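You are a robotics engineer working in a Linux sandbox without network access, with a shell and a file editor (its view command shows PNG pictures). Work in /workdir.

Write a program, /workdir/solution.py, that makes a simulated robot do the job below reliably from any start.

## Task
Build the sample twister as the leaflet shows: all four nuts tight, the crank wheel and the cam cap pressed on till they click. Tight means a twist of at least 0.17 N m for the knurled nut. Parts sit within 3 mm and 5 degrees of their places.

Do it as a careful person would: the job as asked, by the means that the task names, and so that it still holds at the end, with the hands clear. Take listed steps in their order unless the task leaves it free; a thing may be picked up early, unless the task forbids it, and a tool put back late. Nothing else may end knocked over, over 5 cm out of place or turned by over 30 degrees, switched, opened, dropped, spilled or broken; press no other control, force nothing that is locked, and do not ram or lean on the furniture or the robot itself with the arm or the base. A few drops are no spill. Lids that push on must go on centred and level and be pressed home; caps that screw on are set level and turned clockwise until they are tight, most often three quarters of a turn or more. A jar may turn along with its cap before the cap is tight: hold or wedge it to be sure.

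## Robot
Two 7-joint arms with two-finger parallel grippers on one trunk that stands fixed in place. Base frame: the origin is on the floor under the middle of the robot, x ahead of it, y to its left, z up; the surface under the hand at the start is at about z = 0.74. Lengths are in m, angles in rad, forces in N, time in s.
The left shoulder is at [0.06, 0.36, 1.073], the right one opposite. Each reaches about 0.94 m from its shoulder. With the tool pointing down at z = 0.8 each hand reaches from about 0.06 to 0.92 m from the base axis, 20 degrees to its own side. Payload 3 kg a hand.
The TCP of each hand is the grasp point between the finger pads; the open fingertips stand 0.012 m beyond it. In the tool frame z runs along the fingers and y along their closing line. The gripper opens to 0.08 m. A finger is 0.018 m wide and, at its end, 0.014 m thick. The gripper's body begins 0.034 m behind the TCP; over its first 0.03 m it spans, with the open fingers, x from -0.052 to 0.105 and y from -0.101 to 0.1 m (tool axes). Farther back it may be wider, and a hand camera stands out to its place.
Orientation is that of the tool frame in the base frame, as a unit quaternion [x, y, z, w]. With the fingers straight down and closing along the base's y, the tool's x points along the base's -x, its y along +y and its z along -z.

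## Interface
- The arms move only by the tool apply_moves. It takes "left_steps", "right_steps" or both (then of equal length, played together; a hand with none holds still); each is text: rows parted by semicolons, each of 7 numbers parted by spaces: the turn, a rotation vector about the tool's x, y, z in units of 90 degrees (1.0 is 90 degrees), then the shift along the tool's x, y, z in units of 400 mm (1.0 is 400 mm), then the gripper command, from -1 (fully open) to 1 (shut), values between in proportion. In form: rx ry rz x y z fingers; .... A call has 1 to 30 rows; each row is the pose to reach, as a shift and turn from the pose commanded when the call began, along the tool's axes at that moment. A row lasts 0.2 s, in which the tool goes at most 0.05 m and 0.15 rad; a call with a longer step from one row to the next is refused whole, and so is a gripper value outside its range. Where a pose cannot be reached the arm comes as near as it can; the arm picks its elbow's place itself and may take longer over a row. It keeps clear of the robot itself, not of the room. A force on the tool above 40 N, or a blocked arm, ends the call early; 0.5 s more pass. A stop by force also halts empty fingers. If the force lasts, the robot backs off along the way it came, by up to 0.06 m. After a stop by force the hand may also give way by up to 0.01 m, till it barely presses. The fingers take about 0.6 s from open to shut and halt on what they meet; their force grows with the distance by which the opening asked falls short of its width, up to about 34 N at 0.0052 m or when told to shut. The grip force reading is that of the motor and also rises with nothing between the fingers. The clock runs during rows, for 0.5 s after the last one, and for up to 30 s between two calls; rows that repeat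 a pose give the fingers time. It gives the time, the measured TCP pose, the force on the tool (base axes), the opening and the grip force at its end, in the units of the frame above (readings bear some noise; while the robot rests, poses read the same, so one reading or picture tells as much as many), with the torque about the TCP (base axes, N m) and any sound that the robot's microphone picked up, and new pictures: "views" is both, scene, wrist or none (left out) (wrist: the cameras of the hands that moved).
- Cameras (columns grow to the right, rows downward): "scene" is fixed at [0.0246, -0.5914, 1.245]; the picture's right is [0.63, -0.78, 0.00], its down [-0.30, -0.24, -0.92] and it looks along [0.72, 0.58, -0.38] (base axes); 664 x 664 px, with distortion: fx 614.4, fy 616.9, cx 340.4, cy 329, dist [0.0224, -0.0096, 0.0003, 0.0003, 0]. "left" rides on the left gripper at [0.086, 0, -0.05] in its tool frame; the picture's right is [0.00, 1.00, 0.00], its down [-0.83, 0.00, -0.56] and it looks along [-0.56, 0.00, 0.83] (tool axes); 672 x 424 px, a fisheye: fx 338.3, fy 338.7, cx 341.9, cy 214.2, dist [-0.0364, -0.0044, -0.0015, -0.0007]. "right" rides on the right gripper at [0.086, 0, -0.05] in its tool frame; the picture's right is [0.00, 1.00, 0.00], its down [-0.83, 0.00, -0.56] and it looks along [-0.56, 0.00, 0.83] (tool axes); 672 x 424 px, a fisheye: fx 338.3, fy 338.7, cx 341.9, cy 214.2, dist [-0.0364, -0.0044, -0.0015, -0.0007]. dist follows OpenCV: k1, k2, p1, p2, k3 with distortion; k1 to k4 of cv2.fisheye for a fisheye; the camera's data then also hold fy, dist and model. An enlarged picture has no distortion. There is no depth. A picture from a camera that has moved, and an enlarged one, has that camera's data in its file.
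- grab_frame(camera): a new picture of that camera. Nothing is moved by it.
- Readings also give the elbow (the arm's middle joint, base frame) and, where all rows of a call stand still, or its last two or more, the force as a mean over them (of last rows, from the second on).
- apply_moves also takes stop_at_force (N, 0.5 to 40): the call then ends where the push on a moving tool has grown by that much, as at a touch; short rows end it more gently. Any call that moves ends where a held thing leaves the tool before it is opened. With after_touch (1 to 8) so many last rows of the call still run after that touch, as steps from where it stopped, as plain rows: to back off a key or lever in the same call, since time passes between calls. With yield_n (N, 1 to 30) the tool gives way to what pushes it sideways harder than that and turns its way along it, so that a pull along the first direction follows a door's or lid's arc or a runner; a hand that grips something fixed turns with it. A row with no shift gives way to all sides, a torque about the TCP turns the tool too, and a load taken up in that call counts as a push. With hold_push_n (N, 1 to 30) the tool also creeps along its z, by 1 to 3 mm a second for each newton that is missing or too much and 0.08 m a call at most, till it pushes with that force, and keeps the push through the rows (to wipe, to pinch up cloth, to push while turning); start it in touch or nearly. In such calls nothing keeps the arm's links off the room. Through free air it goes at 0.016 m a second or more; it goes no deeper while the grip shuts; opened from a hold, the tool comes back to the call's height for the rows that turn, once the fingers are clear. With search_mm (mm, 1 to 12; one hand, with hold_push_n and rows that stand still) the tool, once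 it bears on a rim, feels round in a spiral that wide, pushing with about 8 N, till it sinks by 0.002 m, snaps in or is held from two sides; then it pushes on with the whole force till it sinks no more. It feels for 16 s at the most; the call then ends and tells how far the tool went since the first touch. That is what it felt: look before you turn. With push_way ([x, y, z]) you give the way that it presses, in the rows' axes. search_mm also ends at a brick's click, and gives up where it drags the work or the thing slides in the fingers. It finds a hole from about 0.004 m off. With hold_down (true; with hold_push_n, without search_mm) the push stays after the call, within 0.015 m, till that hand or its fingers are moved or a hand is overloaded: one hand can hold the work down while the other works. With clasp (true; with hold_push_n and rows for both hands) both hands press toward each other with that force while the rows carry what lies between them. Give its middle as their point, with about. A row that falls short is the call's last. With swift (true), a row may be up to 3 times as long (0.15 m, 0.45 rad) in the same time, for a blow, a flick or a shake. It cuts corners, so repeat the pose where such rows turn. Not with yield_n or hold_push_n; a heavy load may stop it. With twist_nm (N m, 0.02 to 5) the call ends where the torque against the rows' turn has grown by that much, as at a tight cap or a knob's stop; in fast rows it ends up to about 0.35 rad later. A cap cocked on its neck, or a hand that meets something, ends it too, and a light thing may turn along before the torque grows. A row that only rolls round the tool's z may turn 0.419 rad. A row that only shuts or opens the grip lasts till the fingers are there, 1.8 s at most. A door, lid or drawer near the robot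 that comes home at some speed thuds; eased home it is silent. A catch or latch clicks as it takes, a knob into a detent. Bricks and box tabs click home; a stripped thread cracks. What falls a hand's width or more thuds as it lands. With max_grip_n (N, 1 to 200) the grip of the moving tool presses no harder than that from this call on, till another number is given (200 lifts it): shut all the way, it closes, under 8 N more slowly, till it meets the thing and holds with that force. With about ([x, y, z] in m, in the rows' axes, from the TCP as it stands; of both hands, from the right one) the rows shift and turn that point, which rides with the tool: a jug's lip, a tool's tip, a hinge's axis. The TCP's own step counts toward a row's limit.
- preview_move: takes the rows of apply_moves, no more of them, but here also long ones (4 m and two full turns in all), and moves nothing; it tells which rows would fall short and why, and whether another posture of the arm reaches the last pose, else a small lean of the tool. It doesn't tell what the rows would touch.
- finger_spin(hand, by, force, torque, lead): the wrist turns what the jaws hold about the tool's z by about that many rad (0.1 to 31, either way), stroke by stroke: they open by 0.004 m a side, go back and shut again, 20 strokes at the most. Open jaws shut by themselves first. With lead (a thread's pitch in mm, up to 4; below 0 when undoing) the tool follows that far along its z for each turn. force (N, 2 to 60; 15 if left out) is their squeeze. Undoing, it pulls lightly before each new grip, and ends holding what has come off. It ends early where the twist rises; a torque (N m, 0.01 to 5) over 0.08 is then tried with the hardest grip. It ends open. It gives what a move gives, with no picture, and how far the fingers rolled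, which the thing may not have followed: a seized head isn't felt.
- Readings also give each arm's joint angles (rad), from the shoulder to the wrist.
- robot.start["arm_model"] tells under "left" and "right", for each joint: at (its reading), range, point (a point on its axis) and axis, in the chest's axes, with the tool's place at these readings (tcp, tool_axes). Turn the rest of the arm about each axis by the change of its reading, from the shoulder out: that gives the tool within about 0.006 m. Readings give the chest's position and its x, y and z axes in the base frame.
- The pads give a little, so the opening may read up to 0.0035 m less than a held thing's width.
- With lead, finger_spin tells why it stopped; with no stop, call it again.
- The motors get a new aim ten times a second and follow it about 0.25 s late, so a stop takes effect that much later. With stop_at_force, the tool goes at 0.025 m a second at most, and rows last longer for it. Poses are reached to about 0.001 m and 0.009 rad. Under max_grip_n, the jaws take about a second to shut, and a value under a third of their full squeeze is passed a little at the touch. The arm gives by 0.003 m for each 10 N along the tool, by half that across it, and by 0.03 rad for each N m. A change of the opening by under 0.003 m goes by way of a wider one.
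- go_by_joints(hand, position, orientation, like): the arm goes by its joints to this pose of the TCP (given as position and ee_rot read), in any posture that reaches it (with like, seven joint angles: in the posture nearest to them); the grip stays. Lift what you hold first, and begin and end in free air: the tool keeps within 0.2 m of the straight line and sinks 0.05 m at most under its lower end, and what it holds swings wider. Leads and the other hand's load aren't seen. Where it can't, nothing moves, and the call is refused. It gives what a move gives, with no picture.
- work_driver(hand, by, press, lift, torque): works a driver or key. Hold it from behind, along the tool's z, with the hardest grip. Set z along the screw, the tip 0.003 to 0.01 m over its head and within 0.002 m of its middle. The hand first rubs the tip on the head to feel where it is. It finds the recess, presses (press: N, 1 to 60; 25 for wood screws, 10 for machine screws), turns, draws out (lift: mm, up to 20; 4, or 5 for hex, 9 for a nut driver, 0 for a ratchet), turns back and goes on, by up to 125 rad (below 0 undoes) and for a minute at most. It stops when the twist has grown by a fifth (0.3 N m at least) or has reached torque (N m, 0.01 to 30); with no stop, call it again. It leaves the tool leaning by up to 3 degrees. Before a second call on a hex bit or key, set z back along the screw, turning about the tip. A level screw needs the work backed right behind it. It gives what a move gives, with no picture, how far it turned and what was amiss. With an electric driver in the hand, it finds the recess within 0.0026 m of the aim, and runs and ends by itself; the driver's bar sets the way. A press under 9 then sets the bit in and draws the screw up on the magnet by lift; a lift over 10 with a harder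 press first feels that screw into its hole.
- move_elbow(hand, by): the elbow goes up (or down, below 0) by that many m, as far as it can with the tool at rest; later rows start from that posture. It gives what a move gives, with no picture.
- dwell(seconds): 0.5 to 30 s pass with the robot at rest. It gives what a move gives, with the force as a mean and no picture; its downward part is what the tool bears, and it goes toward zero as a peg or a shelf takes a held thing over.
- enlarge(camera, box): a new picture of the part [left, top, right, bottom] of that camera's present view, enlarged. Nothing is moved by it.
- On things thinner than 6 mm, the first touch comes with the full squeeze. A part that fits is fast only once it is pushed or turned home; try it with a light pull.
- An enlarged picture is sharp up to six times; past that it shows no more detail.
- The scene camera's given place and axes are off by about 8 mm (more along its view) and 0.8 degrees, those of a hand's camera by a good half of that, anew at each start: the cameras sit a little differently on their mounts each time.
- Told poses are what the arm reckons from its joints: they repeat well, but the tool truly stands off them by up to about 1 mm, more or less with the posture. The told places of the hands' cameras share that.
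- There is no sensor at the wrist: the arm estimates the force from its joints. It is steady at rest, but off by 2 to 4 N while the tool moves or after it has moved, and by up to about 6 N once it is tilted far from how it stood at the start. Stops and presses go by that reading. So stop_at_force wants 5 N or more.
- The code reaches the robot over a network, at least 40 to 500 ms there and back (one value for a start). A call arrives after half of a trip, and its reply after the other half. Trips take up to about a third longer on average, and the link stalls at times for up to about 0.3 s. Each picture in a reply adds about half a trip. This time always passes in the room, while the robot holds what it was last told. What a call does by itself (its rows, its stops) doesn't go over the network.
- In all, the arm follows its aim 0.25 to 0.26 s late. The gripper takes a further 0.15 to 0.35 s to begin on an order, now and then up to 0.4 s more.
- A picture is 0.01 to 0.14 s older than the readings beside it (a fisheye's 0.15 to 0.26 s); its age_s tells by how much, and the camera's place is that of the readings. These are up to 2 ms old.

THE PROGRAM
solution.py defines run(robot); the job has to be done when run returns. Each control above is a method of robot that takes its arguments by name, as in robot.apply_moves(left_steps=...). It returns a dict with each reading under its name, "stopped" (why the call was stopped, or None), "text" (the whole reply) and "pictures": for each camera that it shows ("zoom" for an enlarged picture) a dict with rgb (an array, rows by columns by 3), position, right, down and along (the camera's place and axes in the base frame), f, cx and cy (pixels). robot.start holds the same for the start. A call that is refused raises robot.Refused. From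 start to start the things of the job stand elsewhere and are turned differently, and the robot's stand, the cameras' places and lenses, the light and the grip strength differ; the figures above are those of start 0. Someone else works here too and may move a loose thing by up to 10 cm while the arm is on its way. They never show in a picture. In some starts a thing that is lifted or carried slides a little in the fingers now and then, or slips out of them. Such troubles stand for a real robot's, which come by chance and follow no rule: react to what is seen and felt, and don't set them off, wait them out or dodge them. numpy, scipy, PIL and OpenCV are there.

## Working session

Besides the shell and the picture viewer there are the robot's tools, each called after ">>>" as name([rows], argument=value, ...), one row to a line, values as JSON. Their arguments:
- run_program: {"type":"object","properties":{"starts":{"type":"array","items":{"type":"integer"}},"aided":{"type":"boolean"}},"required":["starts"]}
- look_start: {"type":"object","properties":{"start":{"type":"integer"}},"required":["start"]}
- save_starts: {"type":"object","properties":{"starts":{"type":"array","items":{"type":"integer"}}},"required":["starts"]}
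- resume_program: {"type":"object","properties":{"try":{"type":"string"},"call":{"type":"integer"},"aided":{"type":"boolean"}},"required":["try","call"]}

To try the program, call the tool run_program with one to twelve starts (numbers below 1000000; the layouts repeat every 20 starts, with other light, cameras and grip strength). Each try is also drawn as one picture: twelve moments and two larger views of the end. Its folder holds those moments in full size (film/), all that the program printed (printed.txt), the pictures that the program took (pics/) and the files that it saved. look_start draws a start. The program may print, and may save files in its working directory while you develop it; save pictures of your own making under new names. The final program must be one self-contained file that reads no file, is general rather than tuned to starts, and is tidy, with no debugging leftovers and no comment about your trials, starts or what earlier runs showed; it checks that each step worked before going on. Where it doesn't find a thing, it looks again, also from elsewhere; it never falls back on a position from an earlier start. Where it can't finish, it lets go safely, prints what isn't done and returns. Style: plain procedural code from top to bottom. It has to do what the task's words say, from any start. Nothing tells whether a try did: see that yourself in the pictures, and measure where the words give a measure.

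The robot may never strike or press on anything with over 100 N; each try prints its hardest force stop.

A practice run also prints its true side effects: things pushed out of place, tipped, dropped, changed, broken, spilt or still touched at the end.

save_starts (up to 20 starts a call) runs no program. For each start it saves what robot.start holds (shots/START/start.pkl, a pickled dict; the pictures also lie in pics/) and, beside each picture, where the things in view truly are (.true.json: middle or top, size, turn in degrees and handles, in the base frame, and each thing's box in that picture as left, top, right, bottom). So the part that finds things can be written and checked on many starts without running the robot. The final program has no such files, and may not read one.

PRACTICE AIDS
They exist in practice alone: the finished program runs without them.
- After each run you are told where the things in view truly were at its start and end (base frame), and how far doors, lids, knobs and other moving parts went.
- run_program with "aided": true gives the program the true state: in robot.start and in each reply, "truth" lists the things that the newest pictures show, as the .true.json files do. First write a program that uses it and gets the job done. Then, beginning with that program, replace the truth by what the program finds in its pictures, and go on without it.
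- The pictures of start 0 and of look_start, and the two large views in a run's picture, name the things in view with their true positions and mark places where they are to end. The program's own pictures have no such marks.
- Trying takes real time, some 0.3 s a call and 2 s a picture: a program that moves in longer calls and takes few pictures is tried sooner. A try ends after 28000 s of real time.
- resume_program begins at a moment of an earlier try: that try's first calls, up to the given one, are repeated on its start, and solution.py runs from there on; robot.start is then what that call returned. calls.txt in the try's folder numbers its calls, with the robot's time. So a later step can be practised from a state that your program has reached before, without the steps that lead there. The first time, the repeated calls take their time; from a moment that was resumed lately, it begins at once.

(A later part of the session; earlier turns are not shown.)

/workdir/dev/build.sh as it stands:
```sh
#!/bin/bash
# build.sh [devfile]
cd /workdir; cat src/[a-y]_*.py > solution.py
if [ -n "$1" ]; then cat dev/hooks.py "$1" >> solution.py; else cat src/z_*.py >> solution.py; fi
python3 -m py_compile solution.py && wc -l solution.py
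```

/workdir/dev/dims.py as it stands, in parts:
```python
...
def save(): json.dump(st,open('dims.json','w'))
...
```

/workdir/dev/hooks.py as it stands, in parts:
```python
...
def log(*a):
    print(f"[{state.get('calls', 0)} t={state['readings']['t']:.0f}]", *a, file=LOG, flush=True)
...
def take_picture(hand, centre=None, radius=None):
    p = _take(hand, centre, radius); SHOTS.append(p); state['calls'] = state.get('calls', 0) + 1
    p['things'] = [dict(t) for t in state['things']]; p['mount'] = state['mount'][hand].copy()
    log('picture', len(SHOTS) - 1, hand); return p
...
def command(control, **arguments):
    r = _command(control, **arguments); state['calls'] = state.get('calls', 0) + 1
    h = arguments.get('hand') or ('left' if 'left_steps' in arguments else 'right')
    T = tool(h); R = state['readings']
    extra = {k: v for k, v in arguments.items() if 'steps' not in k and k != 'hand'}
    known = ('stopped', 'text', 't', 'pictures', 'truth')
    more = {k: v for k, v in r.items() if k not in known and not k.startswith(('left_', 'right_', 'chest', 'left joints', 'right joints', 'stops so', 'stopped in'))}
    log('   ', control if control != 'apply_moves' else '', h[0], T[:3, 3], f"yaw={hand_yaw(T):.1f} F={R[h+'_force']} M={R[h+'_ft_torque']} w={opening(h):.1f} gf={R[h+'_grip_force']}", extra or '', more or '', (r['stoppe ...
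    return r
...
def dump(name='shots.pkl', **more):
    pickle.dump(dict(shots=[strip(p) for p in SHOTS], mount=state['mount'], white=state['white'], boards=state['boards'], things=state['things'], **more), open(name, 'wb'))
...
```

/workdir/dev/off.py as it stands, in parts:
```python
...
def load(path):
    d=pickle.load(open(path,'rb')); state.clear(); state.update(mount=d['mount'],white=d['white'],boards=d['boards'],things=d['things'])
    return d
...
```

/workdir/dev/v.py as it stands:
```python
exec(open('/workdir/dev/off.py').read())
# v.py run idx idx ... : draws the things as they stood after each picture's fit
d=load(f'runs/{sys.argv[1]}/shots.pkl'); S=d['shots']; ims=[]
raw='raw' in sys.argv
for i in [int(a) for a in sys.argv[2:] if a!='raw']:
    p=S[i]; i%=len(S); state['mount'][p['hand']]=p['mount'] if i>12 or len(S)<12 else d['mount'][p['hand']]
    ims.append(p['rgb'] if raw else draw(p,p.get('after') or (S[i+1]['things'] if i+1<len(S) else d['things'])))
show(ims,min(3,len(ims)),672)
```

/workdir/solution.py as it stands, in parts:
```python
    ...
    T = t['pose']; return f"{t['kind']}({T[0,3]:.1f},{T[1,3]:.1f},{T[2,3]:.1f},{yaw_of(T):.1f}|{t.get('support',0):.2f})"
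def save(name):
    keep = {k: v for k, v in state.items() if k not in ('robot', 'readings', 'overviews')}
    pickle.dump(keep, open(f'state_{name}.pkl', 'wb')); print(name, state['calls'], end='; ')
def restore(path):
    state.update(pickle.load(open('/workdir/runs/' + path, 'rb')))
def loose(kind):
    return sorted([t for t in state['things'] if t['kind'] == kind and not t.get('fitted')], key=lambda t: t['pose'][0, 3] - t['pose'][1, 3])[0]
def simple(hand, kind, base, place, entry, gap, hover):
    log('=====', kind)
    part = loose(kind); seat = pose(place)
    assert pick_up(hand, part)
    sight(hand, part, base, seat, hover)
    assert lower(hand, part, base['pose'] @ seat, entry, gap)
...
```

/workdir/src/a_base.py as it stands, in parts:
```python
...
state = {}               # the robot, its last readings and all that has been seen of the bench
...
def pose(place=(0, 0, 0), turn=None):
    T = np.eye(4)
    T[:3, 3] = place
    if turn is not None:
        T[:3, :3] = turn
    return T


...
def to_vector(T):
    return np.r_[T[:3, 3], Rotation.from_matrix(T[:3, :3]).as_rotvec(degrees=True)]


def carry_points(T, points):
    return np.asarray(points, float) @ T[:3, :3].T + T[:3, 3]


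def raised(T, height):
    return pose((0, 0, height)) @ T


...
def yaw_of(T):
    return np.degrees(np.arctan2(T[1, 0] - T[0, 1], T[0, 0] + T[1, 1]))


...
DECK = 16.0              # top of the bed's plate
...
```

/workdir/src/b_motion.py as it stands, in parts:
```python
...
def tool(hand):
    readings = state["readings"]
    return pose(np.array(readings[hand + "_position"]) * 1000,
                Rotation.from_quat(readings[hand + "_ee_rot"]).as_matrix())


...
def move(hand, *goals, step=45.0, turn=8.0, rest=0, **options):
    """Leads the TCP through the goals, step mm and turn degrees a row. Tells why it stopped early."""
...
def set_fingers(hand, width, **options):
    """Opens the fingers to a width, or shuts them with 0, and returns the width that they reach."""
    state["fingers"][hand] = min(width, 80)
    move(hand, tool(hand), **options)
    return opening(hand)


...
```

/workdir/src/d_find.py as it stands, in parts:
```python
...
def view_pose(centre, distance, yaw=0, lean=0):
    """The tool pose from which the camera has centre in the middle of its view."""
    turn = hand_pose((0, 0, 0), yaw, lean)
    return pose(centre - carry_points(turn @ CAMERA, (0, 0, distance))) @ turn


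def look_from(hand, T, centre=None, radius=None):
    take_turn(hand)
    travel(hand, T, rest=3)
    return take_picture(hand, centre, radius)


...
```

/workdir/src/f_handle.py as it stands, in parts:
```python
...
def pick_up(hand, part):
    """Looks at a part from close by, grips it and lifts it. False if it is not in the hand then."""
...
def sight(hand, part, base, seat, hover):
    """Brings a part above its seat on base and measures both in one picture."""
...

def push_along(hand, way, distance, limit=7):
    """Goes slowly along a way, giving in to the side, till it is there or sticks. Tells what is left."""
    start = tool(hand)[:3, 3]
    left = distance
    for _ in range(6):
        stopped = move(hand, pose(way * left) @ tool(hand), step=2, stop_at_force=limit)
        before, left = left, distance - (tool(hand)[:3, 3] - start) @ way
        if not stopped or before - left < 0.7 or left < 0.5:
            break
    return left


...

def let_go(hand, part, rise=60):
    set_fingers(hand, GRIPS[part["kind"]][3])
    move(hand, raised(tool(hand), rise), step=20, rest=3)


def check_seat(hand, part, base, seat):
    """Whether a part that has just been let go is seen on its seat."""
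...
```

View /workdir/pics/a.png

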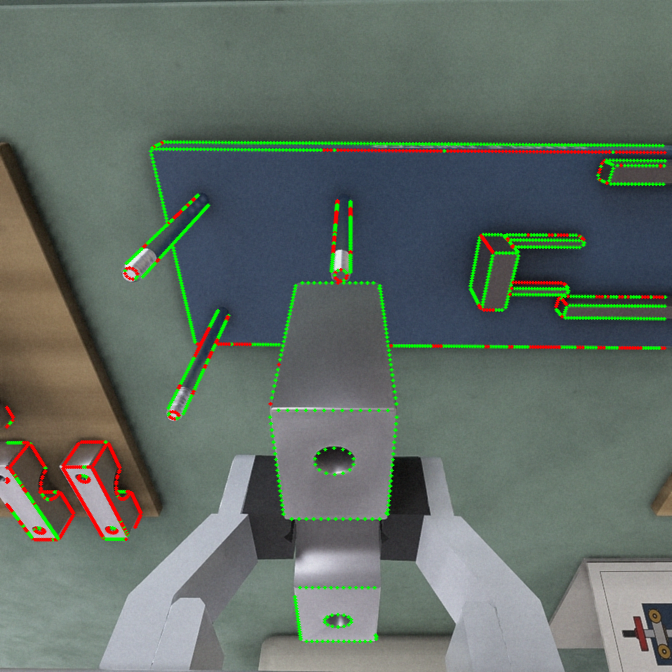

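```bash
cd /workdir && python3 - <<'E'
s=open('src/f_handle.py').read()
old=s[s.index('def push_along'):s.index('def let_go')]
new='''def push_along(hand, way, distance):
    """Goes slowly along a way, giving in to the side, till it is there or sticks. Tells what is left."""
    start = tool(hand)[:3, 3]
    left = distance
    for _ in range(6):
        limit = 8 if distance - left < 8 else 12
        move(hand, pose(way * left) @ tool(hand), step=2, stop_at_force=limit)
        before, left = left, distance - (tool(hand)[:3, 3] - start) @ way
        if before - left < 0.7 or left < 1:
            break
    return left


def line_up(hand, T, way):
    """Comes to T along a way in ever shorter moves, each of which makes up for the last one's error."""
    for distance, step in ((11, 20), (4, 4), (0, 2)):
        move(hand, pose(-distance * way) @ T, step=step)


def lower(hand, part, goal, entry, gap):
    """Lowers a part, which meets its seat entry mm above goal, till it is gap mm above goal."""
    T = goal @ inv(part["held"])
    line_up(hand, raised(T, entry + 3), -Z)
    log('off aim', to_vector(inv(raised(T, entry + 3)) @ tool(hand)))
    left = push_along(hand, -Z, tool(hand)[2, 3] - T[2, 3] - gap)
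    log('left', left, 'off aim', to_vector(inv(raised(T, gap)) @ tool(hand)))
    return left < 2


'''
s=s.replace(old,new)
open('src/f_handle.py','w').write(s)
s=open('dev/hooks.py').read()
s+='''def save(name):
    keep = {k: v for k, v in state.items() if k not in ('robot', 'readings', 'overviews')}
    keep['readings'] = {k: v for k, v in state['readings'].items() if k not in ('pictures', 'truth')}
    pickle.dump(keep, open(f'state_{name}.pkl', 'wb')); print(name, state['calls'], end='; ')
def restore(robot, path):
    state.update(pickle.load(open('/workdir/runs/' + path, 'rb')), robot=robot)
    state.setdefault('readings', dict(robot.start))
_fit = fit
def fit(things, pictures, *a, **k):
    _fit(things, pictures, *a, **k)
    if len(pictures) == 1 and len(things) > 1: pictures[0]['after'] = [dict(t) for t in things] + [dict(t) for t in (a[0] if a else ())]
'''
s=s.replace("(r['stopped'] or '')[:70])","(r['stopped'] or '').replace('stopped in ','').replace('the force on the tool ','')[:70])")
open('dev/hooks.py','w').write(s)
E
cat > dev/common.py <<'E'
def loose(kind):
    return sorted([t for t in state['things'] if t['kind'] == kind and not t.get('fitted')], key=lambda t: t['pose'][0, 3] - t['pose'][1, 3])[0]
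def fitted(kind):
    return [t for t in state['things'] if t['kind'] == kind and t.get('fitted')][0]
def simple(hand, kind, base, place, entry, gap, hover):
    log('=====', kind)
    part = loose(kind); seat = pose(place)
    assert pick_up(hand, part)
    sight(hand, part, base, seat, hover)
    assert lower(hand, part, base['pose'] @ seat, entry, gap)
    let_go(hand, part)
    check_seat(hand, part, base, seat)
    return part
def run(robot):
    try:
        main(robot)
    except Exception:
        print(traceback.format_exc()[-600:])
    dump()
E
sed -i 's#cat dev/hooks.py "$1"#cat dev/hooks.py dev/common.py "$1"#' dev/build.sh
cat > dev/exp.py <<'E'
def main(robot):
    restore(robot, '010_start0/state_bed.pkl'); bed = state['bed']
    command('dwell', seconds=0.5); command('apply_moves', left_steps='0 0 0 0 0 0 0.25', right_steps='0 0 0 0 0 0 0.25')
    for x in (60, 125):
        simple('right', 'block', bed, (x, 0, DECK), 80, 8, 108)
    save('blocks')
    simple('right', 'shaft', bed, (92.5, 0, 60), 15.5, 0.5, 45)
    save('shaft')
    for x in (60, 125):
        simple('right', 'cover', bed, (x, 0, 60), 36, 4.5, 62)
    save('covers')
E
dev/build.sh dev/exp.py
```

```text
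1171 solution.py
```

>>> resume_program(try="010_start0", call=54)

```text
start 0: the program ran to its end; ended at 261 s after 84 calls; force stops 0; side effects: none; picture: runs/011_start0/film.png
truly, at the start (base frame, m): twister bed middle [0.826, 0.053, 0.788], turned -104.0 degrees; bearing block middle [0.721, -0.187, 0.771], turned -90.0 degrees; bearing cover middle [0.828, -0.187, 0.76], turned -90.0 degrees; bearing block middle [0.721, -0.242, 0.771], turned -90.0 degrees; bearing cover middle [0.828, -0.242, 0.76], turned -90.0 degrees; twister shaft middle [0.631, -0.262, 0.764], turned 0.0 degrees; tailstock slide middle [0.656, 0.31, 0.781], turned -90.0 degrees; tailstock spring middle [0.647, 0.435, 0.759], turned 180.0 degrees; brass jaw middle [0.746, 0.31, 0.757], turned -90.0 degrees; cam lever middle [0.781, 0.425, 0.756], turned -90.0 degrees; knurled nut middle [0.846, -0.307, 0.757], turned -90.0 degrees; knurled nut middle [0.794, -0.307, 0.757], turned -90.0 degrees; knurled nut middle [0.846, -0.367, 0.757], turned -90.0 degrees; knurled nut middle [0.731, -0.307, 0.757], turned -90.0 degrees; red crank wheel middle [0.749, -0.385, 0.778], turned 180.0 degrees; black cam cap middle [0.821, 0.31, 0.757], turned -90.0 degrees
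truly, at the end (base frame, m): twister bed middle [0.651, 0.052, 0.788], turned -91.0 degrees; bearing block middle [0.65, -0.008, 0.778], turned -91.0 degrees; bearing cover middle [0.65, -0.008, 0.811], turned -91.0 degrees; bearing block middle [0.649, -0.073, 0.778], turned -91.0 degrees; bearing cover middle [0.649, -0.073, 0.811], turned -91.0 degrees; twister shaft middle [0.65, -0.032, 0.8], turned 179.0 degrees; tailstock slide middle [0.656, 0.31, 0.781], turned -90.0 degrees; tailstock spring middle [0.647, 0.435, 0.759], turned 180.0 degrees; brass jaw middle [0.746, 0.31, 0.757], turned -90.0 degrees; cam lever middle [0.781, 0.425, 0.756], turned -90.0 degrees; knurled nut middle [0.846, -0.307, 0.757], turned -90.0 degrees; knurled nut middle [0.794, -0.307, 0.757], turned -90.0 degrees; knurled nut middle [0.846, -0.367, 0.757], turned -90.0 degrees; knurled nut middle [0.731, -0.307, 0.757], turned -90.0 degrees; red crank wheel middle [0.749, -0.385, 0.778], turned 180.0 degrees; black cam cap middle [0.821, 0.31, 0.757], turned -90.0 degrees
blocks 90; shaft 106; covers 138;
```

```bash
cd /workdir && grep -E 'close|sight|off aim|check|=====|row' runs/011_start0/log.txt | cut -c1-200; head -3 runs/011_start0/calls.txt;  tail -2 runs/011_start0/calls.txt; python3 dev/v.py 011_start0 -8 -7 -5 -4 -2 -1
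```

```text
[56 t=119] ===== block
[59 t=123] close block(720.2,-186.3,749.5,89.8|0.88)
[65 t=133] sight block(649.5,-7.4,864.9,-91.2|0.89) bed(650.6,53.0,740.5,-91.3|0.75) slid [ 0.15  0.47 -0.01  0.58  0.01  0.09] base [-0.69  0.19  0.21  0.13  0.06 -0.12]
[68 t=137] off aim [-0.17  0.38  0.13 -0.2   0.31 -0.1 ]
[70 t=146] left -0.3239774702504974 off aim [-0.18 -0.02  0.32 -0.2   0.31 -0.1 ]
[73 t=150] check block(649.1,-7.3,756.6,-91.4|0.96) bed(650.2,52.8,740.1,-91.3|0.77) [ 0.11  0.24  0.6   0.14 -0.18 -0.11]
[73 t=150] ===== block
[76 t=154] close block(720.2,-241.6,749.7,89.8|0.86)
[82 t=164] sight block(649.4,-71.4,865.1,-92.0|0.94) bed(650.6,52.5,741.1,-91.3|0.64) slid [-0.5   0.34 -0.38 -0.01  0.17  0.36] base [ 0.47  0.02  0.61 -0.1  -0.2   0.08]
[85 t=167] off aim [ 0.72 -0.2  -0.26  0.04  0.24 -0.21]
[87 t=177] left 0.25642581775230155 off aim [-0.58 -0.38 -0.25  0.04  0.24 -0.21]
[90 t=180] check block(648.3,-72.4,757.0,-91.2|0.95) bed(649.9,53.1,740.7,-91.2|0.81) [ 0.45  1.08  0.76 -0.02 -0.35  0.04]
[90 t=180] ===== shaft
[93 t=187] close shaft(630.8,-269.2,764.7,-90.2|0.63)
[99 t=196] sight shaft(648.9,-40.3,848.4,-91.2|0.78) bed(651.3,52.8,741.4,-91.4|0.87) slid [-0.51  0.06 -0.61 -0.    0.49  0.25] base [-0.24  0.67  0.31 -0.09 -0.04 -0.12]
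[102 t=200] off aim [-0.11 -0.16 -0.05 -0.27 -0.29 -0.15]
[103 t=203] left 0.44716407720545703 off aim [ 0.48 -0.38 -0.45 -0.27 -0.29 -0.15]
[106 t=207] check shaft(649.4,-39.0,800.2,-91.1|0.72) bed(651.4,52.6,741.2,-91.4|0.80) [-0.75  0.2  -1.2   0.    0.35  0.24]
[106 t=207] ===== cover
[109 t=213] close cover(827.5,-186.3,749.4,89.8|0.94)
[115 t=223] sight cover(650.9,-6.6,864.5,-91.6|0.84) bed(650.5,52.4,740.7,-91.3|0.59) slid [-0.17  0.4  -0.45  0.06  0.35  0.26] base [ 0.33 -0.8  -0.7   0.    0.02  0.06]
[118 t=227] off aim [ 0.59  0.3  -0.37  0.2   0.1  -0.14]
[119 t=231] left 0.06748801079083933 off aim [ 0.09  0.51 -0.07  0.31 -0.01 -0.02]
[122 t=234] check cover(648.5,-6.8,800.6,-91.4|0.90) bed(650.3,52.8,740.9,-91.3|0.69) [-0.36 -0.43 -0.44 -0.28  0.01 -0.08]
[122 t=234] ===== cover
[125 t=239] close cover(827.4,-241.1,749.5,89.8|0.94)
[131 t=248] sight cover(647.5,-72.8,863.2,-91.3|0.83) bed(650.9,53.5,740.4,-91.2|0.61) slid [-0.13  0.2   0.62  0.11  0.29  0.23] base [-1.12  0.4  -0.28 -0.13  0.17  0.16]
[134 t=252] off aim [-0.52 -0.55 -0.33 -0.05  0.5   0.11]
[135 t=256] left 0.22813293117360445 off aim [-0.42 -0.65 -0.23 -0.04  0.62  0.11]
[138 t=260] check cover(647.7,-72.4,800.7,-91.2|0.67) bed(651.1,53.1,739.9,-91.3|0.60) [ 0.43 -0.56  1.    0.16 -0.16  0.17]
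1 1.5 s apply_moves
2 3.2 s apply_moves
3 3.5 s grab_frame
137 260.0 s apply_moves
138 260.3 s enlarge
```

View /workdir/pics/a.png

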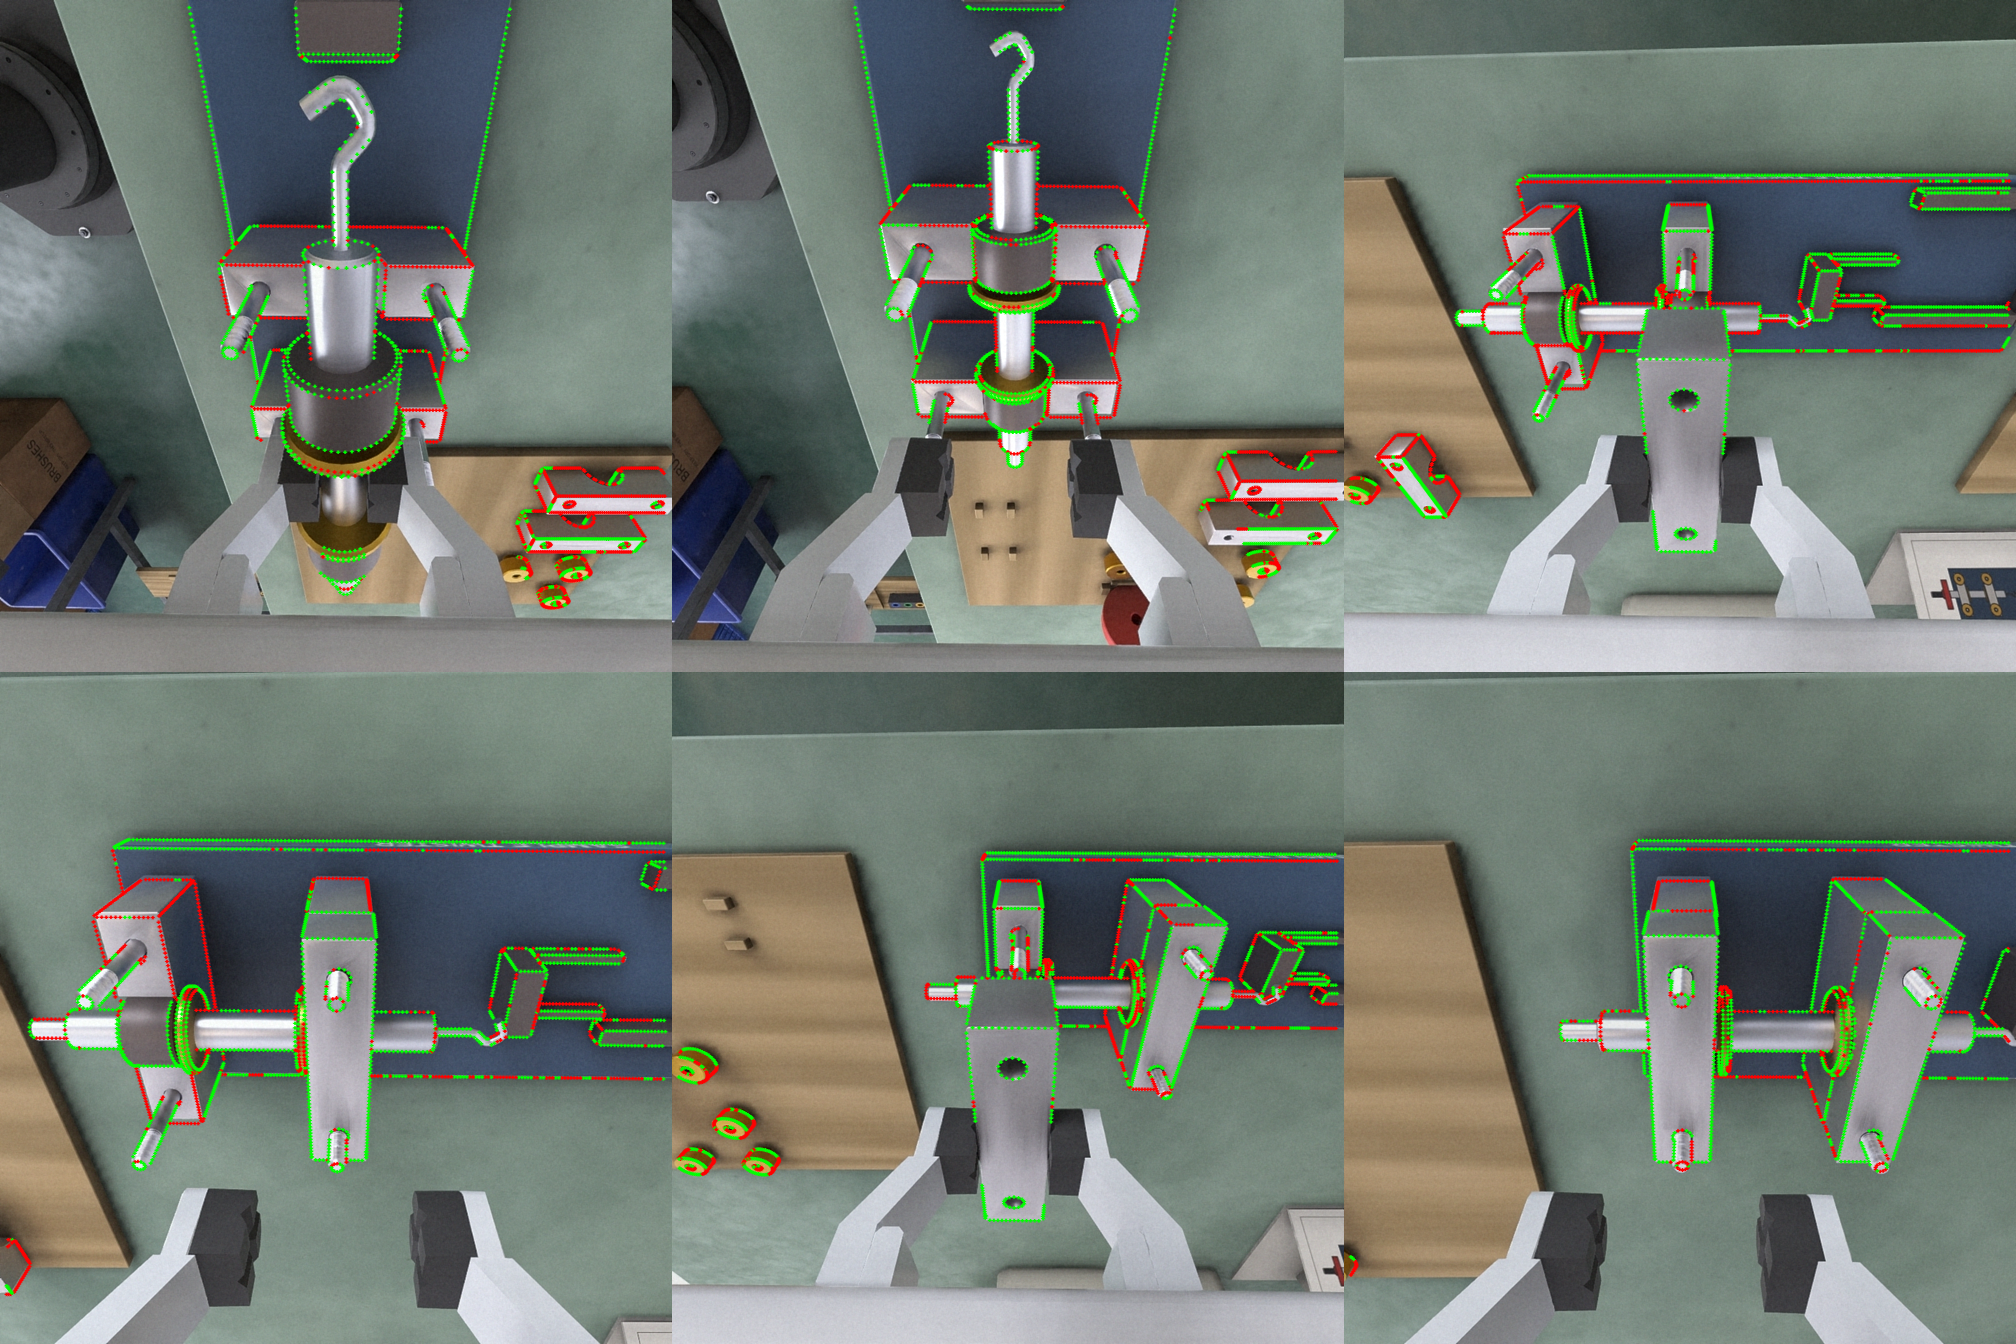

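```bash
cd /workdir && cat > dev/exp.py <<'E'
def main(robot):
    restore(robot, '011_start0/state_covers.pkl'); bed = state['bed']; hand = 'right'
    part = loose('nut'); seat = pose((60, 30, 82))
    assert pick_up(hand, part)
    sight(hand, part, bed, seat, 28)
    lower(hand, part, bed['pose'] @ seat, 14, 0)
    take_picture(hand, part['pose'][:3, 3] - 20 * Z, 40)
    save('nut_on')
    print(state['readings']['text'])
    for i in range(3):
        r = command('finger_spin', hand=hand, by=12, force=15, torque=0.25, lead=1.0)
        print({k: v for k, v in r.items() if not k.startswith(('left', 'chest', 'right_j', 'right_e', 'text'))})
        take_picture(hand, part['pose'][:3, 3] - 20 * Z, 40)
E
dev/build.sh dev/exp.py
```

```text
1173 solution.py
```

>>> resume_program(try="011_start0", call=138)

```text
start 0: the program ran to its end; ended at 432 s after 21 calls; force stops 0; side effects: none; picture: runs/012_start0/film.png
truly, at the start (base frame, m): twister bed middle [0.826, 0.053, 0.788], turned -104.0 degrees; bearing block middle [0.721, -0.187, 0.771], turned -90.0 degrees; bearing cover middle [0.828, -0.187, 0.76], turned -90.0 degrees; bearing block middle [0.721, -0.242, 0.771], turned -90.0 degrees; bearing cover middle [0.828, -0.242, 0.76], turned -90.0 degrees; twister shaft middle [0.631, -0.262, 0.764], turned 0.0 degrees; tailstock slide middle [0.656, 0.31, 0.781], turned -90.0 degrees; tailstock spring middle [0.647, 0.435, 0.759], turned 180.0 degrees; brass jaw middle [0.746, 0.31, 0.757], turned -90.0 degrees; cam lever middle [0.781, 0.425, 0.756], turned -90.0 degrees; knurled nut middle [0.846, -0.307, 0.757], turned -90.0 degrees; knurled nut middle [0.794, -0.307, 0.757], turned -90.0 degrees; knurled nut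 middle [0.846, -0.367, 0.757], turned -90.0 degrees; knurled nut middle [0.731, -0.307, 0.757], turned -90.0 degrees; red crank wheel middle [0.749, -0.385, 0.778], turned 180.0 degrees; black cam cap middle [0.821, 0.31, 0.757], turned -90.0 degrees
truly, at the end (base frame, m): twister bed middle [0.651, 0.052, 0.788], turned -91.0 degrees; bearing block middle [0.65, -0.008, 0.778], turned -91.0 degrees; bearing cover middle [0.65, -0.008, 0.811], turned -91.0 degrees; bearing block middle [0.649, -0.073, 0.778], turned -91.0 degrees; bearing cover middle [0.649, -0.073, 0.811], turned -91.0 degrees; twister shaft middle [0.65, -0.032, 0.8], turned 179.0 degrees; tailstock slide middle [0.656, 0.31, 0.781], turned -90.0 degrees; tailstock spring middle [0.647, 0.435, 0.759], turned 180.0 degrees; brass jaw middle [0.746, 0.31, 0.757], turned -90.0 degrees; cam lever middle [0.781, 0.425, 0.756], turned -90.0 degrees; knurled nut middle [0.846, -0.307, 0.757], turned -90.0 degrees; knurled nut middle [0.794, -0.307, 0.757], turned -90.0 degrees; knurled nut middle [0.846, -0.367, 0.757], turned -90.0 degrees; knurled nut middle [0.68, -0.008, 0.83], turned 27.0 degrees; red crank wheel middle [0.749, -0.385, 0.778], turned 180.0 degrees; black cam cap middle [0.821, 0.31, 0.757], turned -90.0 degrees
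nut_on 153; t: 283.5
left_position: [0.5595, 0.3306, 1.0595]
left_ee_rot: [-0.002, 1.0, -0.002, 0.0]
left_force: [-1.5, -0.7, 1.6]
left_ft_torque: [0.06, 0.04, -0.04]
left_grip_width: 0.03
left_grip_force: 0.1
left_joint angles: [0.147, -0.127, -0.086, 2.248, -0.009, 1.021, 0.068]
left_elbow: [0.1021, 0.3609, 1.3969]
right_position: [0.6797, -0.0086, 0.8429]
right_ee_rot: [0.01, 1.0, -0.001, -0.013]
right_force: [0.7, -0.5, 3.4]
right_ft_torque: [-0.04, -0.04, 0.14]
right_grip_width: 0.0228
right_grip_force: 34.3
right_joint angles: [0.506, 0.792, 0.01, 1.48, 0.003, 0.894, 0.529]
right_elbow: [0.307, -0.2221, 1.2361]
right joints allow a turn about the tool's z of: [1.92, -4.538]
chest position: [-0.0, 0.0001, 1.0729]
chest axes: [[1.0, 0.0, 0.0], [0.0, 1.0, 0.0], [0.0, 0.0, 1.0]]
stopped in row 4 (right hand): the force on the tool changed by as much as was asked; the commanded pose now lies on the row's line, as far along as the tool got
{'stopped': None, 't': 334.9, 'right_position': [0.68, -0.0084, 0.8405], 'right_force': [-0.6, 0.6, 3.5], 'right_mean force': [-0.73, 0.39, 3.28], 'right_ft_torque': [-0.07, -0.16, -0.01], 'right_grip_width': 0.036, 'right_grip_force': 0.0, 'fingers rolled': 12.008, 'strokes': 6, 'pictures': {}}
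{'stopped': None, 't': 388.4, 'right_position': [0.6797, -0.0088, 0.8382], 'right_force': [0.6, 0.6, 2.8], 'right_mean force': [0.53, 0.69, 2.8], 'right_ft_torque': [-0.08, 0.1, 0.05], 'right_grip_width': 0.036, 'right_grip_force': 0.1, 'fingers rolled': 12.008, 'strokes': 6, 'pictures': {}}
{'stopped': None, 't': 431.9, 'right_position': [0.6798, -0.0091, 0.837], 'right_force': [-0.1, 0.4, 2.3], 'right_mean force': [0.21, 0.53, 2.16], 'right_ft_torque': [0.07, 0.09, -0.01], 'right_grip_width': 0.036, 'right_grip_force': 0.0, 'fingers rolled': 12.008, 'strokes': 5, 'pictures': {}}
```

```bash
cd /workdir && cat runs/012_start0/log.txt | cut -c1-220 | tail -22; python3 dev/v.py 012_start0 1 2 3 5 raw
```

```text
[141 t=265] close nut(731.1,-306.4,749.4,0.0|0.95)
[142 t=266]      r [ 731.8 -306.9  794. ] yaw=-29.9 F=[-0.7, -0.4, 1.4] M=[-0.04, -0.02, -0.13] w=37.7 gf=0.1   
[143 t=269]      r [ 731.3 -305.8  763.7] yaw=-29.9 F=[-1.7, 0.4, 3.0] M=[0.04, -0.28, 0.2] w=37.7 gf=0.1 {'stop_at_force': 8}  
[144 t=270]      r [ 731.3 -305.9  763.9] yaw=-29.9 F=[-1.4, 0.3, 2.9] M=[-0.04, -0.16, 0.17] w=22.8 gf=33.6   
[145 t=271]      r [ 731.  -306.5  783.2] yaw=-29.9 F=[-0.1, -0.4, 1.5] M=[-0.07, -0.05, -0.09] w=22.8 gf=33.6   
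[146 t=275]      r [680.5  -6.5 865.7] yaw=-1.5 F=[-0.2, 0.9, 0.4] M=[-0.06, 0.0, -0.15] w=22.8 gf=34.2   
[147 t=275] picture 1 right
[147 t=275] sight nut(679.9,-6.2,852.9,-91.5|0.57) bed(650.0,52.9,741.8,-91.3|0.63) slid [ 0.99  0.31 -1.67  0.06 -1.42 -0.  ] base [ 0.67 -0.97  1.35 -0.04 -0.1  -0.12]
[148 t=276]      r [680.4  -8.1 864.6] yaw=-1.1 F=[0.7, 0.5, 0.8] M=[-0.04, 0.13, 0.05] w=22.8 gf=33.8   
[149 t=278]      r [679.6  -7.3 857.5] yaw=-1.1 F=[0.8, -0.5, 1.2] M=[0.12, 0.06, 0.1] w=22.8 gf=33.9   
[150 t=279]      r [680.4  -8.5 853.2] yaw=-1.1 F=[-0.3, -0.2, 1.5] M=[0.02, 0.09, -0.05] w=22.8 gf=34.3   
[150 t=279] off aim [-0.57 -0.43  0.28  0.28 -0.11 -0.13]
[151 t=282]      r [679.7  -8.6 842.9] yaw=-1.1 F=[0.7, -0.1, 3.1] M=[0.0, 0.04, 0.16] w=22.8 gf=33.8 {'stop_at_force': 8}  row 9 (right hand): changed by as much as was asked; the commanded pos
[152 t=284]      r [679.7  -8.6 842.9] yaw=-1.1 F=[0.7, -0.5, 3.4] M=[-0.04, -0.04, 0.14] w=22.8 gf=34.3 {'stop_at_force': 12}  row 4 (right hand): changed by as much as was asked; the commanded pos
[152 t=284] left 6.400096486775965 off aim [ 0.31 -0.54 -6.39  0.17 -0.11 -0.13]
[153 t=284] picture 2 right
[154 t=335]     finger_spin r [680.   -8.4 840.5] yaw=30.6 F=[-0.6, 0.6, 3.5] M=[-0.07, -0.16, -0.01] w=36.0 gf=0.0 {'by': 12, 'force': 15, 'torque': 0.25, 'lead': 1.0} {'fingers rolled': 12.008, 'strokes': 6} 
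[155 t=335] picture 3 right
[156 t=388]     finger_spin r [679.7  -8.8 838.2] yaw=62.6 F=[0.6, 0.6, 2.8] M=[-0.08, 0.1, 0.05] w=36.0 gf=0.1 {'by': 12, 'force': 15, 'torque': 0.25, 'lead': 1.0} {'fingers rolled': 12.008, 'strokes': 6} 
[157 t=388] picture 4 right
[158 t=432]     finger_spin r [679.8  -9.1 837. ] yaw=-84.9 F=[-0.1, 0.4, 2.3] M=[0.07, 0.09, -0.01] w=36.0 gf=0.0 {'by': 12, 'force': 15, 'torque': 0.25, 'lead': 1.0} {'fingers rolled': 12.008, 'strokes': 5} 
[159 t=432] picture 5 right
```

View /workdir/pics/a.png

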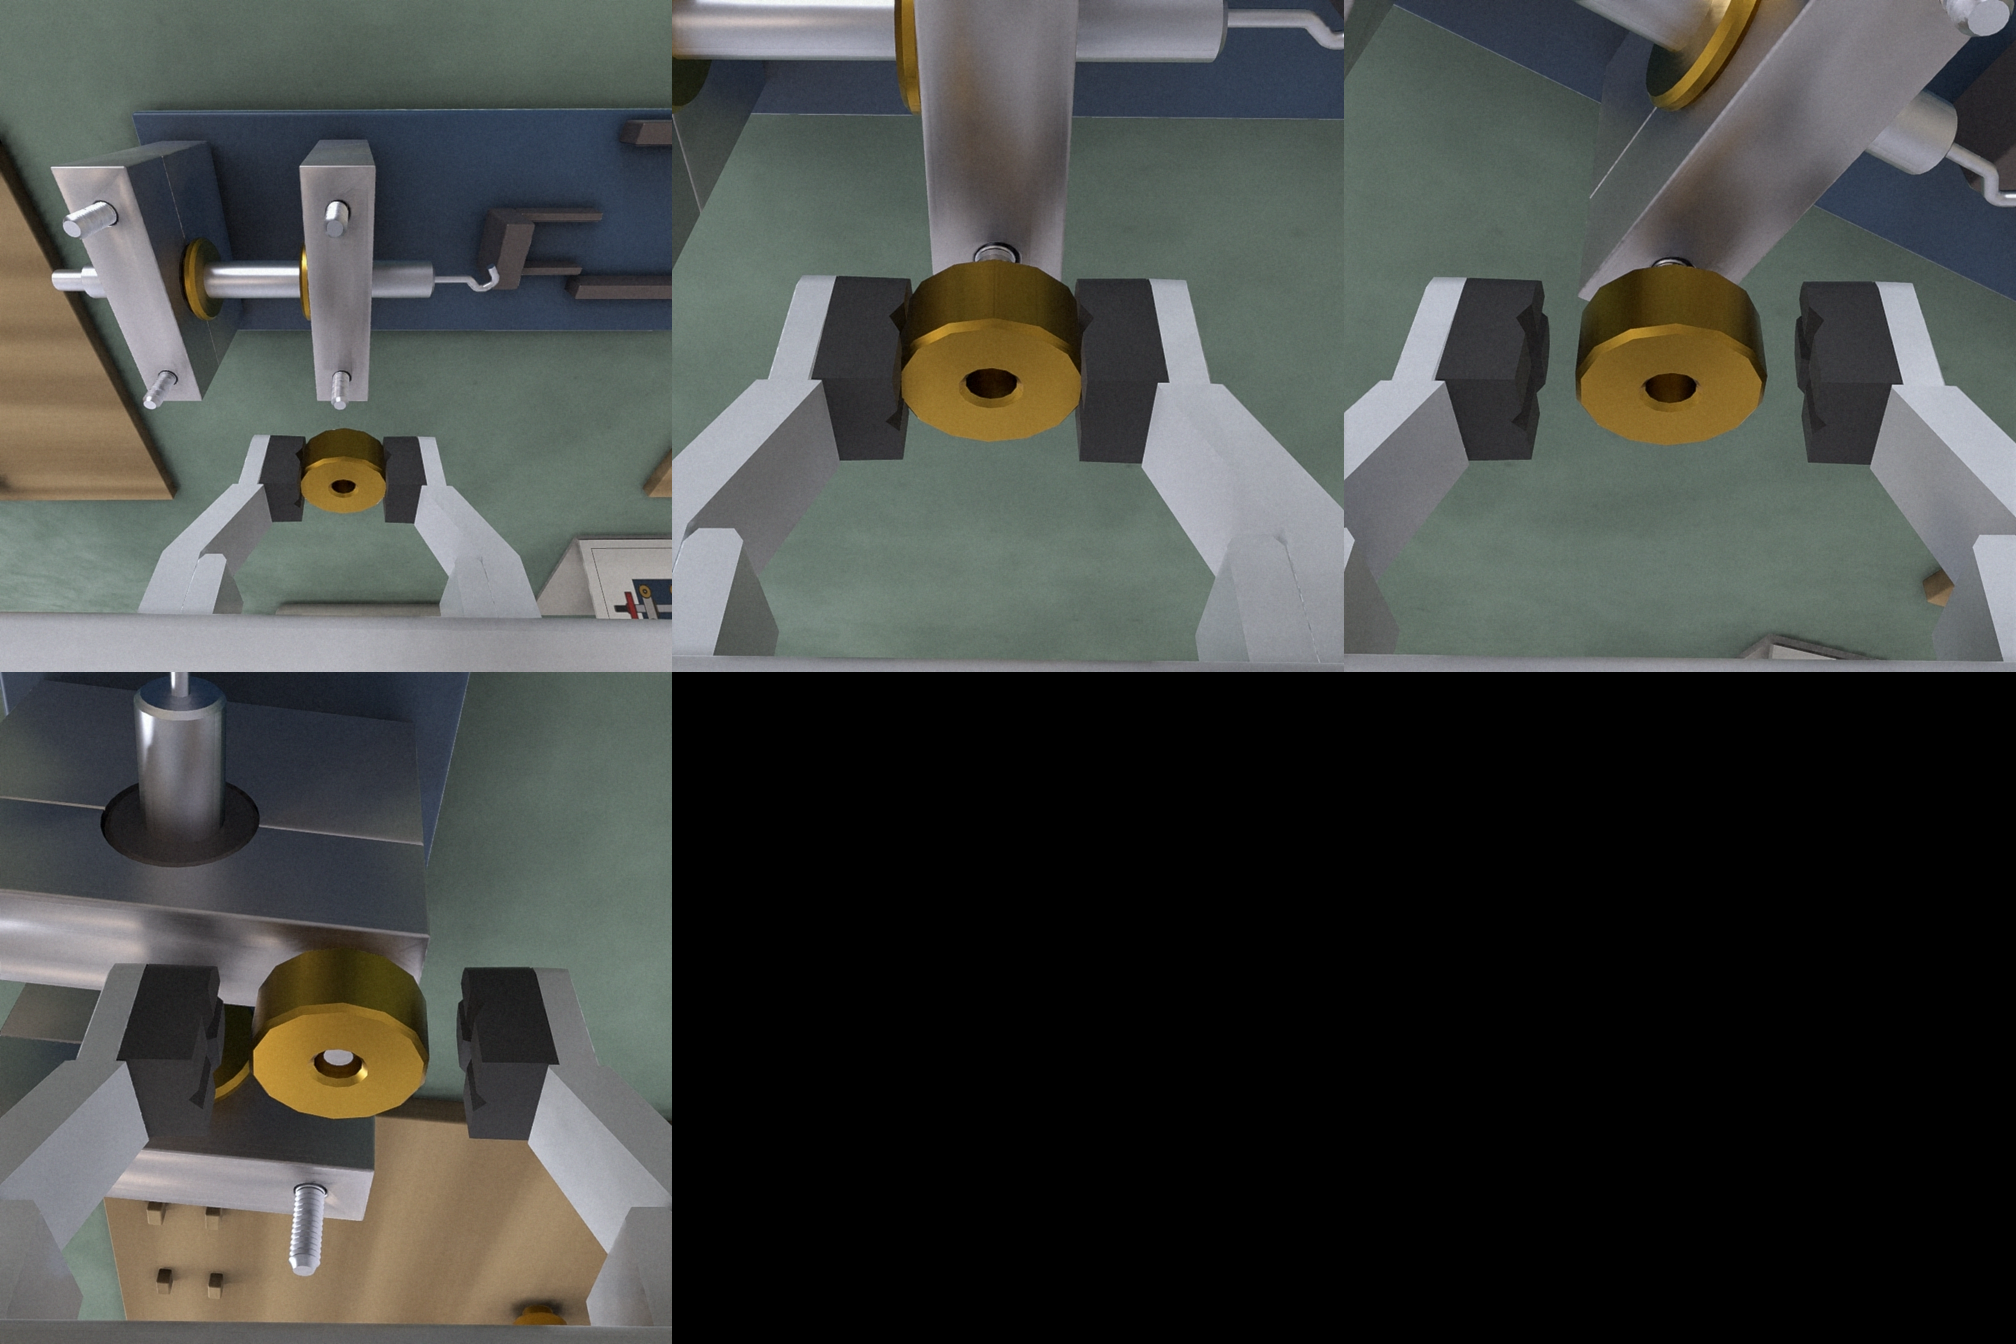

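```bash
cd /workdir && cat > dev/exp.py <<'E'
def main(robot):
    restore(robot, '012_start0/state_nut_on.pkl'); bed = state['bed']; hand = 'right'
    state['calls'] = 159; command('dwell', seconds=0.5); part = loose('nut')
    for i in range(2):
        r = command('finger_spin', hand=hand, by=12, force=15, torque=0.25, lead=1.0)
        print({k: v for k, v in r.items() if not k.startswith(('left', 'chest', 'right_j', 'right_e', 'text'))})
    state['fingers'][hand] = 36
    seat = pose((60, 30, 82))
    let_go(hand, part); check_seat(hand, part, bed, seat)
    save('nut1')
    end = carry_points(bed['pose'], (163, 0, 60))
    y0 = yaw_of(bed['pose'])
    set_fingers(hand, 80)
    for yaw, lean, d in ((y0 + 180, 0, 150), (y0 + 180, 20, 160), (y0 + 90, 0, 150), (y0 + 135, 0, 150)):
        look_from(hand, view_pose(end, d, yaw, lean), end, 20)
    w = loose('wheel'); c = w['pose'][:3, 3]
    for yaw, lean, d in ((-90, 0, 150), (90, 0, 150)):
        look_from(hand, view_pose(c, d, yaw, lean), c, 45)
E
dev/build.sh dev/exp.py
```

```text
1178 solution.py
```

>>> resume_program(try="012_start0", call=159)

```text
start 0: the program ran to its end; ended at 562 s after 19 calls; force stops 0; side effects: none; picture: runs/013_start0/film.png
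truly, at the start (base frame, m): twister bed middle [0.826, 0.053, 0.788], turned -104.0 degrees; bearing block middle [0.721, -0.187, 0.771], turned -90.0 degrees; bearing cover middle [0.828, -0.187, 0.76], turned -90.0 degrees; bearing block middle [0.721, -0.242, 0.771], turned -90.0 degrees; bearing cover middle [0.828, -0.242, 0.76], turned -90.0 degrees; twister shaft middle [0.631, -0.262, 0.764], turned 0.0 degrees; tailstock slide middle [0.656, 0.31, 0.781], turned -90.0 degrees; tailstock spring middle [0.647, 0.435, 0.759], turned 180.0 degrees; brass jaw middle [0.746, 0.31, 0.757], turned -90.0 degrees; cam lever middle [0.781, 0.425, 0.756], turned -90.0 degrees; knurled nut middle [0.846, -0.307, 0.757], turned -90.0 degrees; knurled nut middle [0.794, -0.307, 0.757], turned -90.0 degrees; knurled nut middle [0.846, -0.367, 0.757], turned -90.0 degrees; knurled nut middle [0.731, -0.307, 0.757], turned -90.0 degrees; red crank wheel middle [0.749, -0.385, 0.778], turned 180.0 degrees; black cam cap middle [0.821, 0.31, 0.757], turned -90.0 degrees
truly, at the end (base frame, m): twister bed middle [0.651, 0.052, 0.788], turned -91.0 degrees; bearing block middle [0.65, -0.008, 0.778], turned -91.0 degrees; bearing cover middle [0.65, -0.008, 0.811], turned -91.0 degrees; bearing block middle [0.649, -0.073, 0.778], turned -91.0 degrees; bearing cover middle [0.649, -0.073, 0.811], turned -91.0 degrees; twister shaft middle [0.65, -0.032, 0.799], turned 179.0 degrees; tailstock slide middle [0.656, 0.31, 0.781], turned -90.0 degrees; tailstock spring middle [0.647, 0.435, 0.759], turned 180.0 degrees; brass jaw middle [0.746, 0.31, 0.757], turned -90.0 degrees; cam lever middle [0.781, 0.425, 0.756], turned -90.0 degrees; knurled nut middle [0.846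, -0.307, 0.757], turned -90.0 degrees; knurled nut middle [0.794, -0.307, 0.757], turned -90.0 degrees; knurled nut middle [0.846, -0.367, 0.757], turned -90.0 degrees; knurled nut middle [0.68, -0.008, 0.83], turned -89.0 degrees; red crank wheel middle [0.749, -0.385, 0.778], turned 180.0 degrees; black cam cap middle [0.821, 0.31, 0.757], turned -90.0 degrees
{'stopped': 'the twist at the wrist rose to the torque asked for', 't': 473.3, 'right_position': [0.6797, -0.0087, 0.837], 'right_force': [0.4, -0.4, 1.7], 'right_mean force': [0.65, -0.43, 1.8], 'right_ft_torque': [-0.01, 0.04, -0.01], 'right_grip_width': 0.0367, 'right_grip_force': 0.0, 'fingers rolled': 5.114, 'strokes': 4, 'pictures': {}}
{'stopped': None, 't': 531.6, 'right_position': [0.68, -0.0086, 0.835], 'right_force': [0.3, 1.4, 3.1], 'right_mean force': [0.37, 1.39, 3.16], 'right_ft_torque': [-0.17, 0.0, 0.02], 'right_grip_width': 0.036, 'right_grip_force': 0.0, 'fingers rolled': 12.008, 'strokes': 5, 'pictures': {}}
nut1 165;
```

```bash
cd /workdir && cat runs/013_start0/log.txt | cut -c1-220 | head -8; python3 dev/v.py 013_start0 1 2 3 4 5 6 raw
```

```text
[160 t=434]     dwell r [679.8  -9.  836.9] yaw=-84.9 F=[-0.1, 0.2, 2.1] M=[0.05, 0.06, -0.02] w=36.0 gf=0.1 {'seconds': 0.5}  
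[161 t=473]     finger_spin r [679.7  -8.7 837. ] yaw=-17.8 F=[0.4, -0.4, 1.7] M=[-0.01, 0.04, -0.01] w=36.7 gf=0.0 {'by': 12, 'force': 15, 'torque': 0.25, 'lead': 1.0} {'fingers rolled': 5.114, 'strokes': 4} the twist a
[162 t=532]     finger_spin r [680.   -8.6 835. ] yaw=14.9 F=[0.3, 1.4, 3.1] M=[-0.17, 0.0, 0.02] w=36.0 gf=0.0 {'by': 12, 'force': 15, 'torque': 0.25, 'lead': 1.0} {'fingers rolled': 12.008, 'strokes': 5} 
[163 t=533]      r [680.   -8.6 835. ] yaw=14.9 F=[0.3, 1.6, 3.0] M=[-0.22, 0.01, -0.04] w=37.9 gf=0.1   
[164 t=535]      r [679.9  -8.8 895.1] yaw=14.9 F=[0.0, -0.3, 1.6] M=[0.02, 0.09, 0.06] w=37.9 gf=0.1   
[165 t=535] picture 0 right
[165 t=535] check nut(678.7,-8.1,823.4,-91.3|0.93) bed(649.7,52.3,741.9,-91.3|0.63) [-0.13 -0.08 -0.47  0.31  0.31  0.  ]
[166 t=538]      r [679.8  -8.8 895. ] yaw=14.9 F=[0.0, -0.4, 1.5] M=[0.03, 0.11, 0.03] w=79.9 gf=0.1   
```

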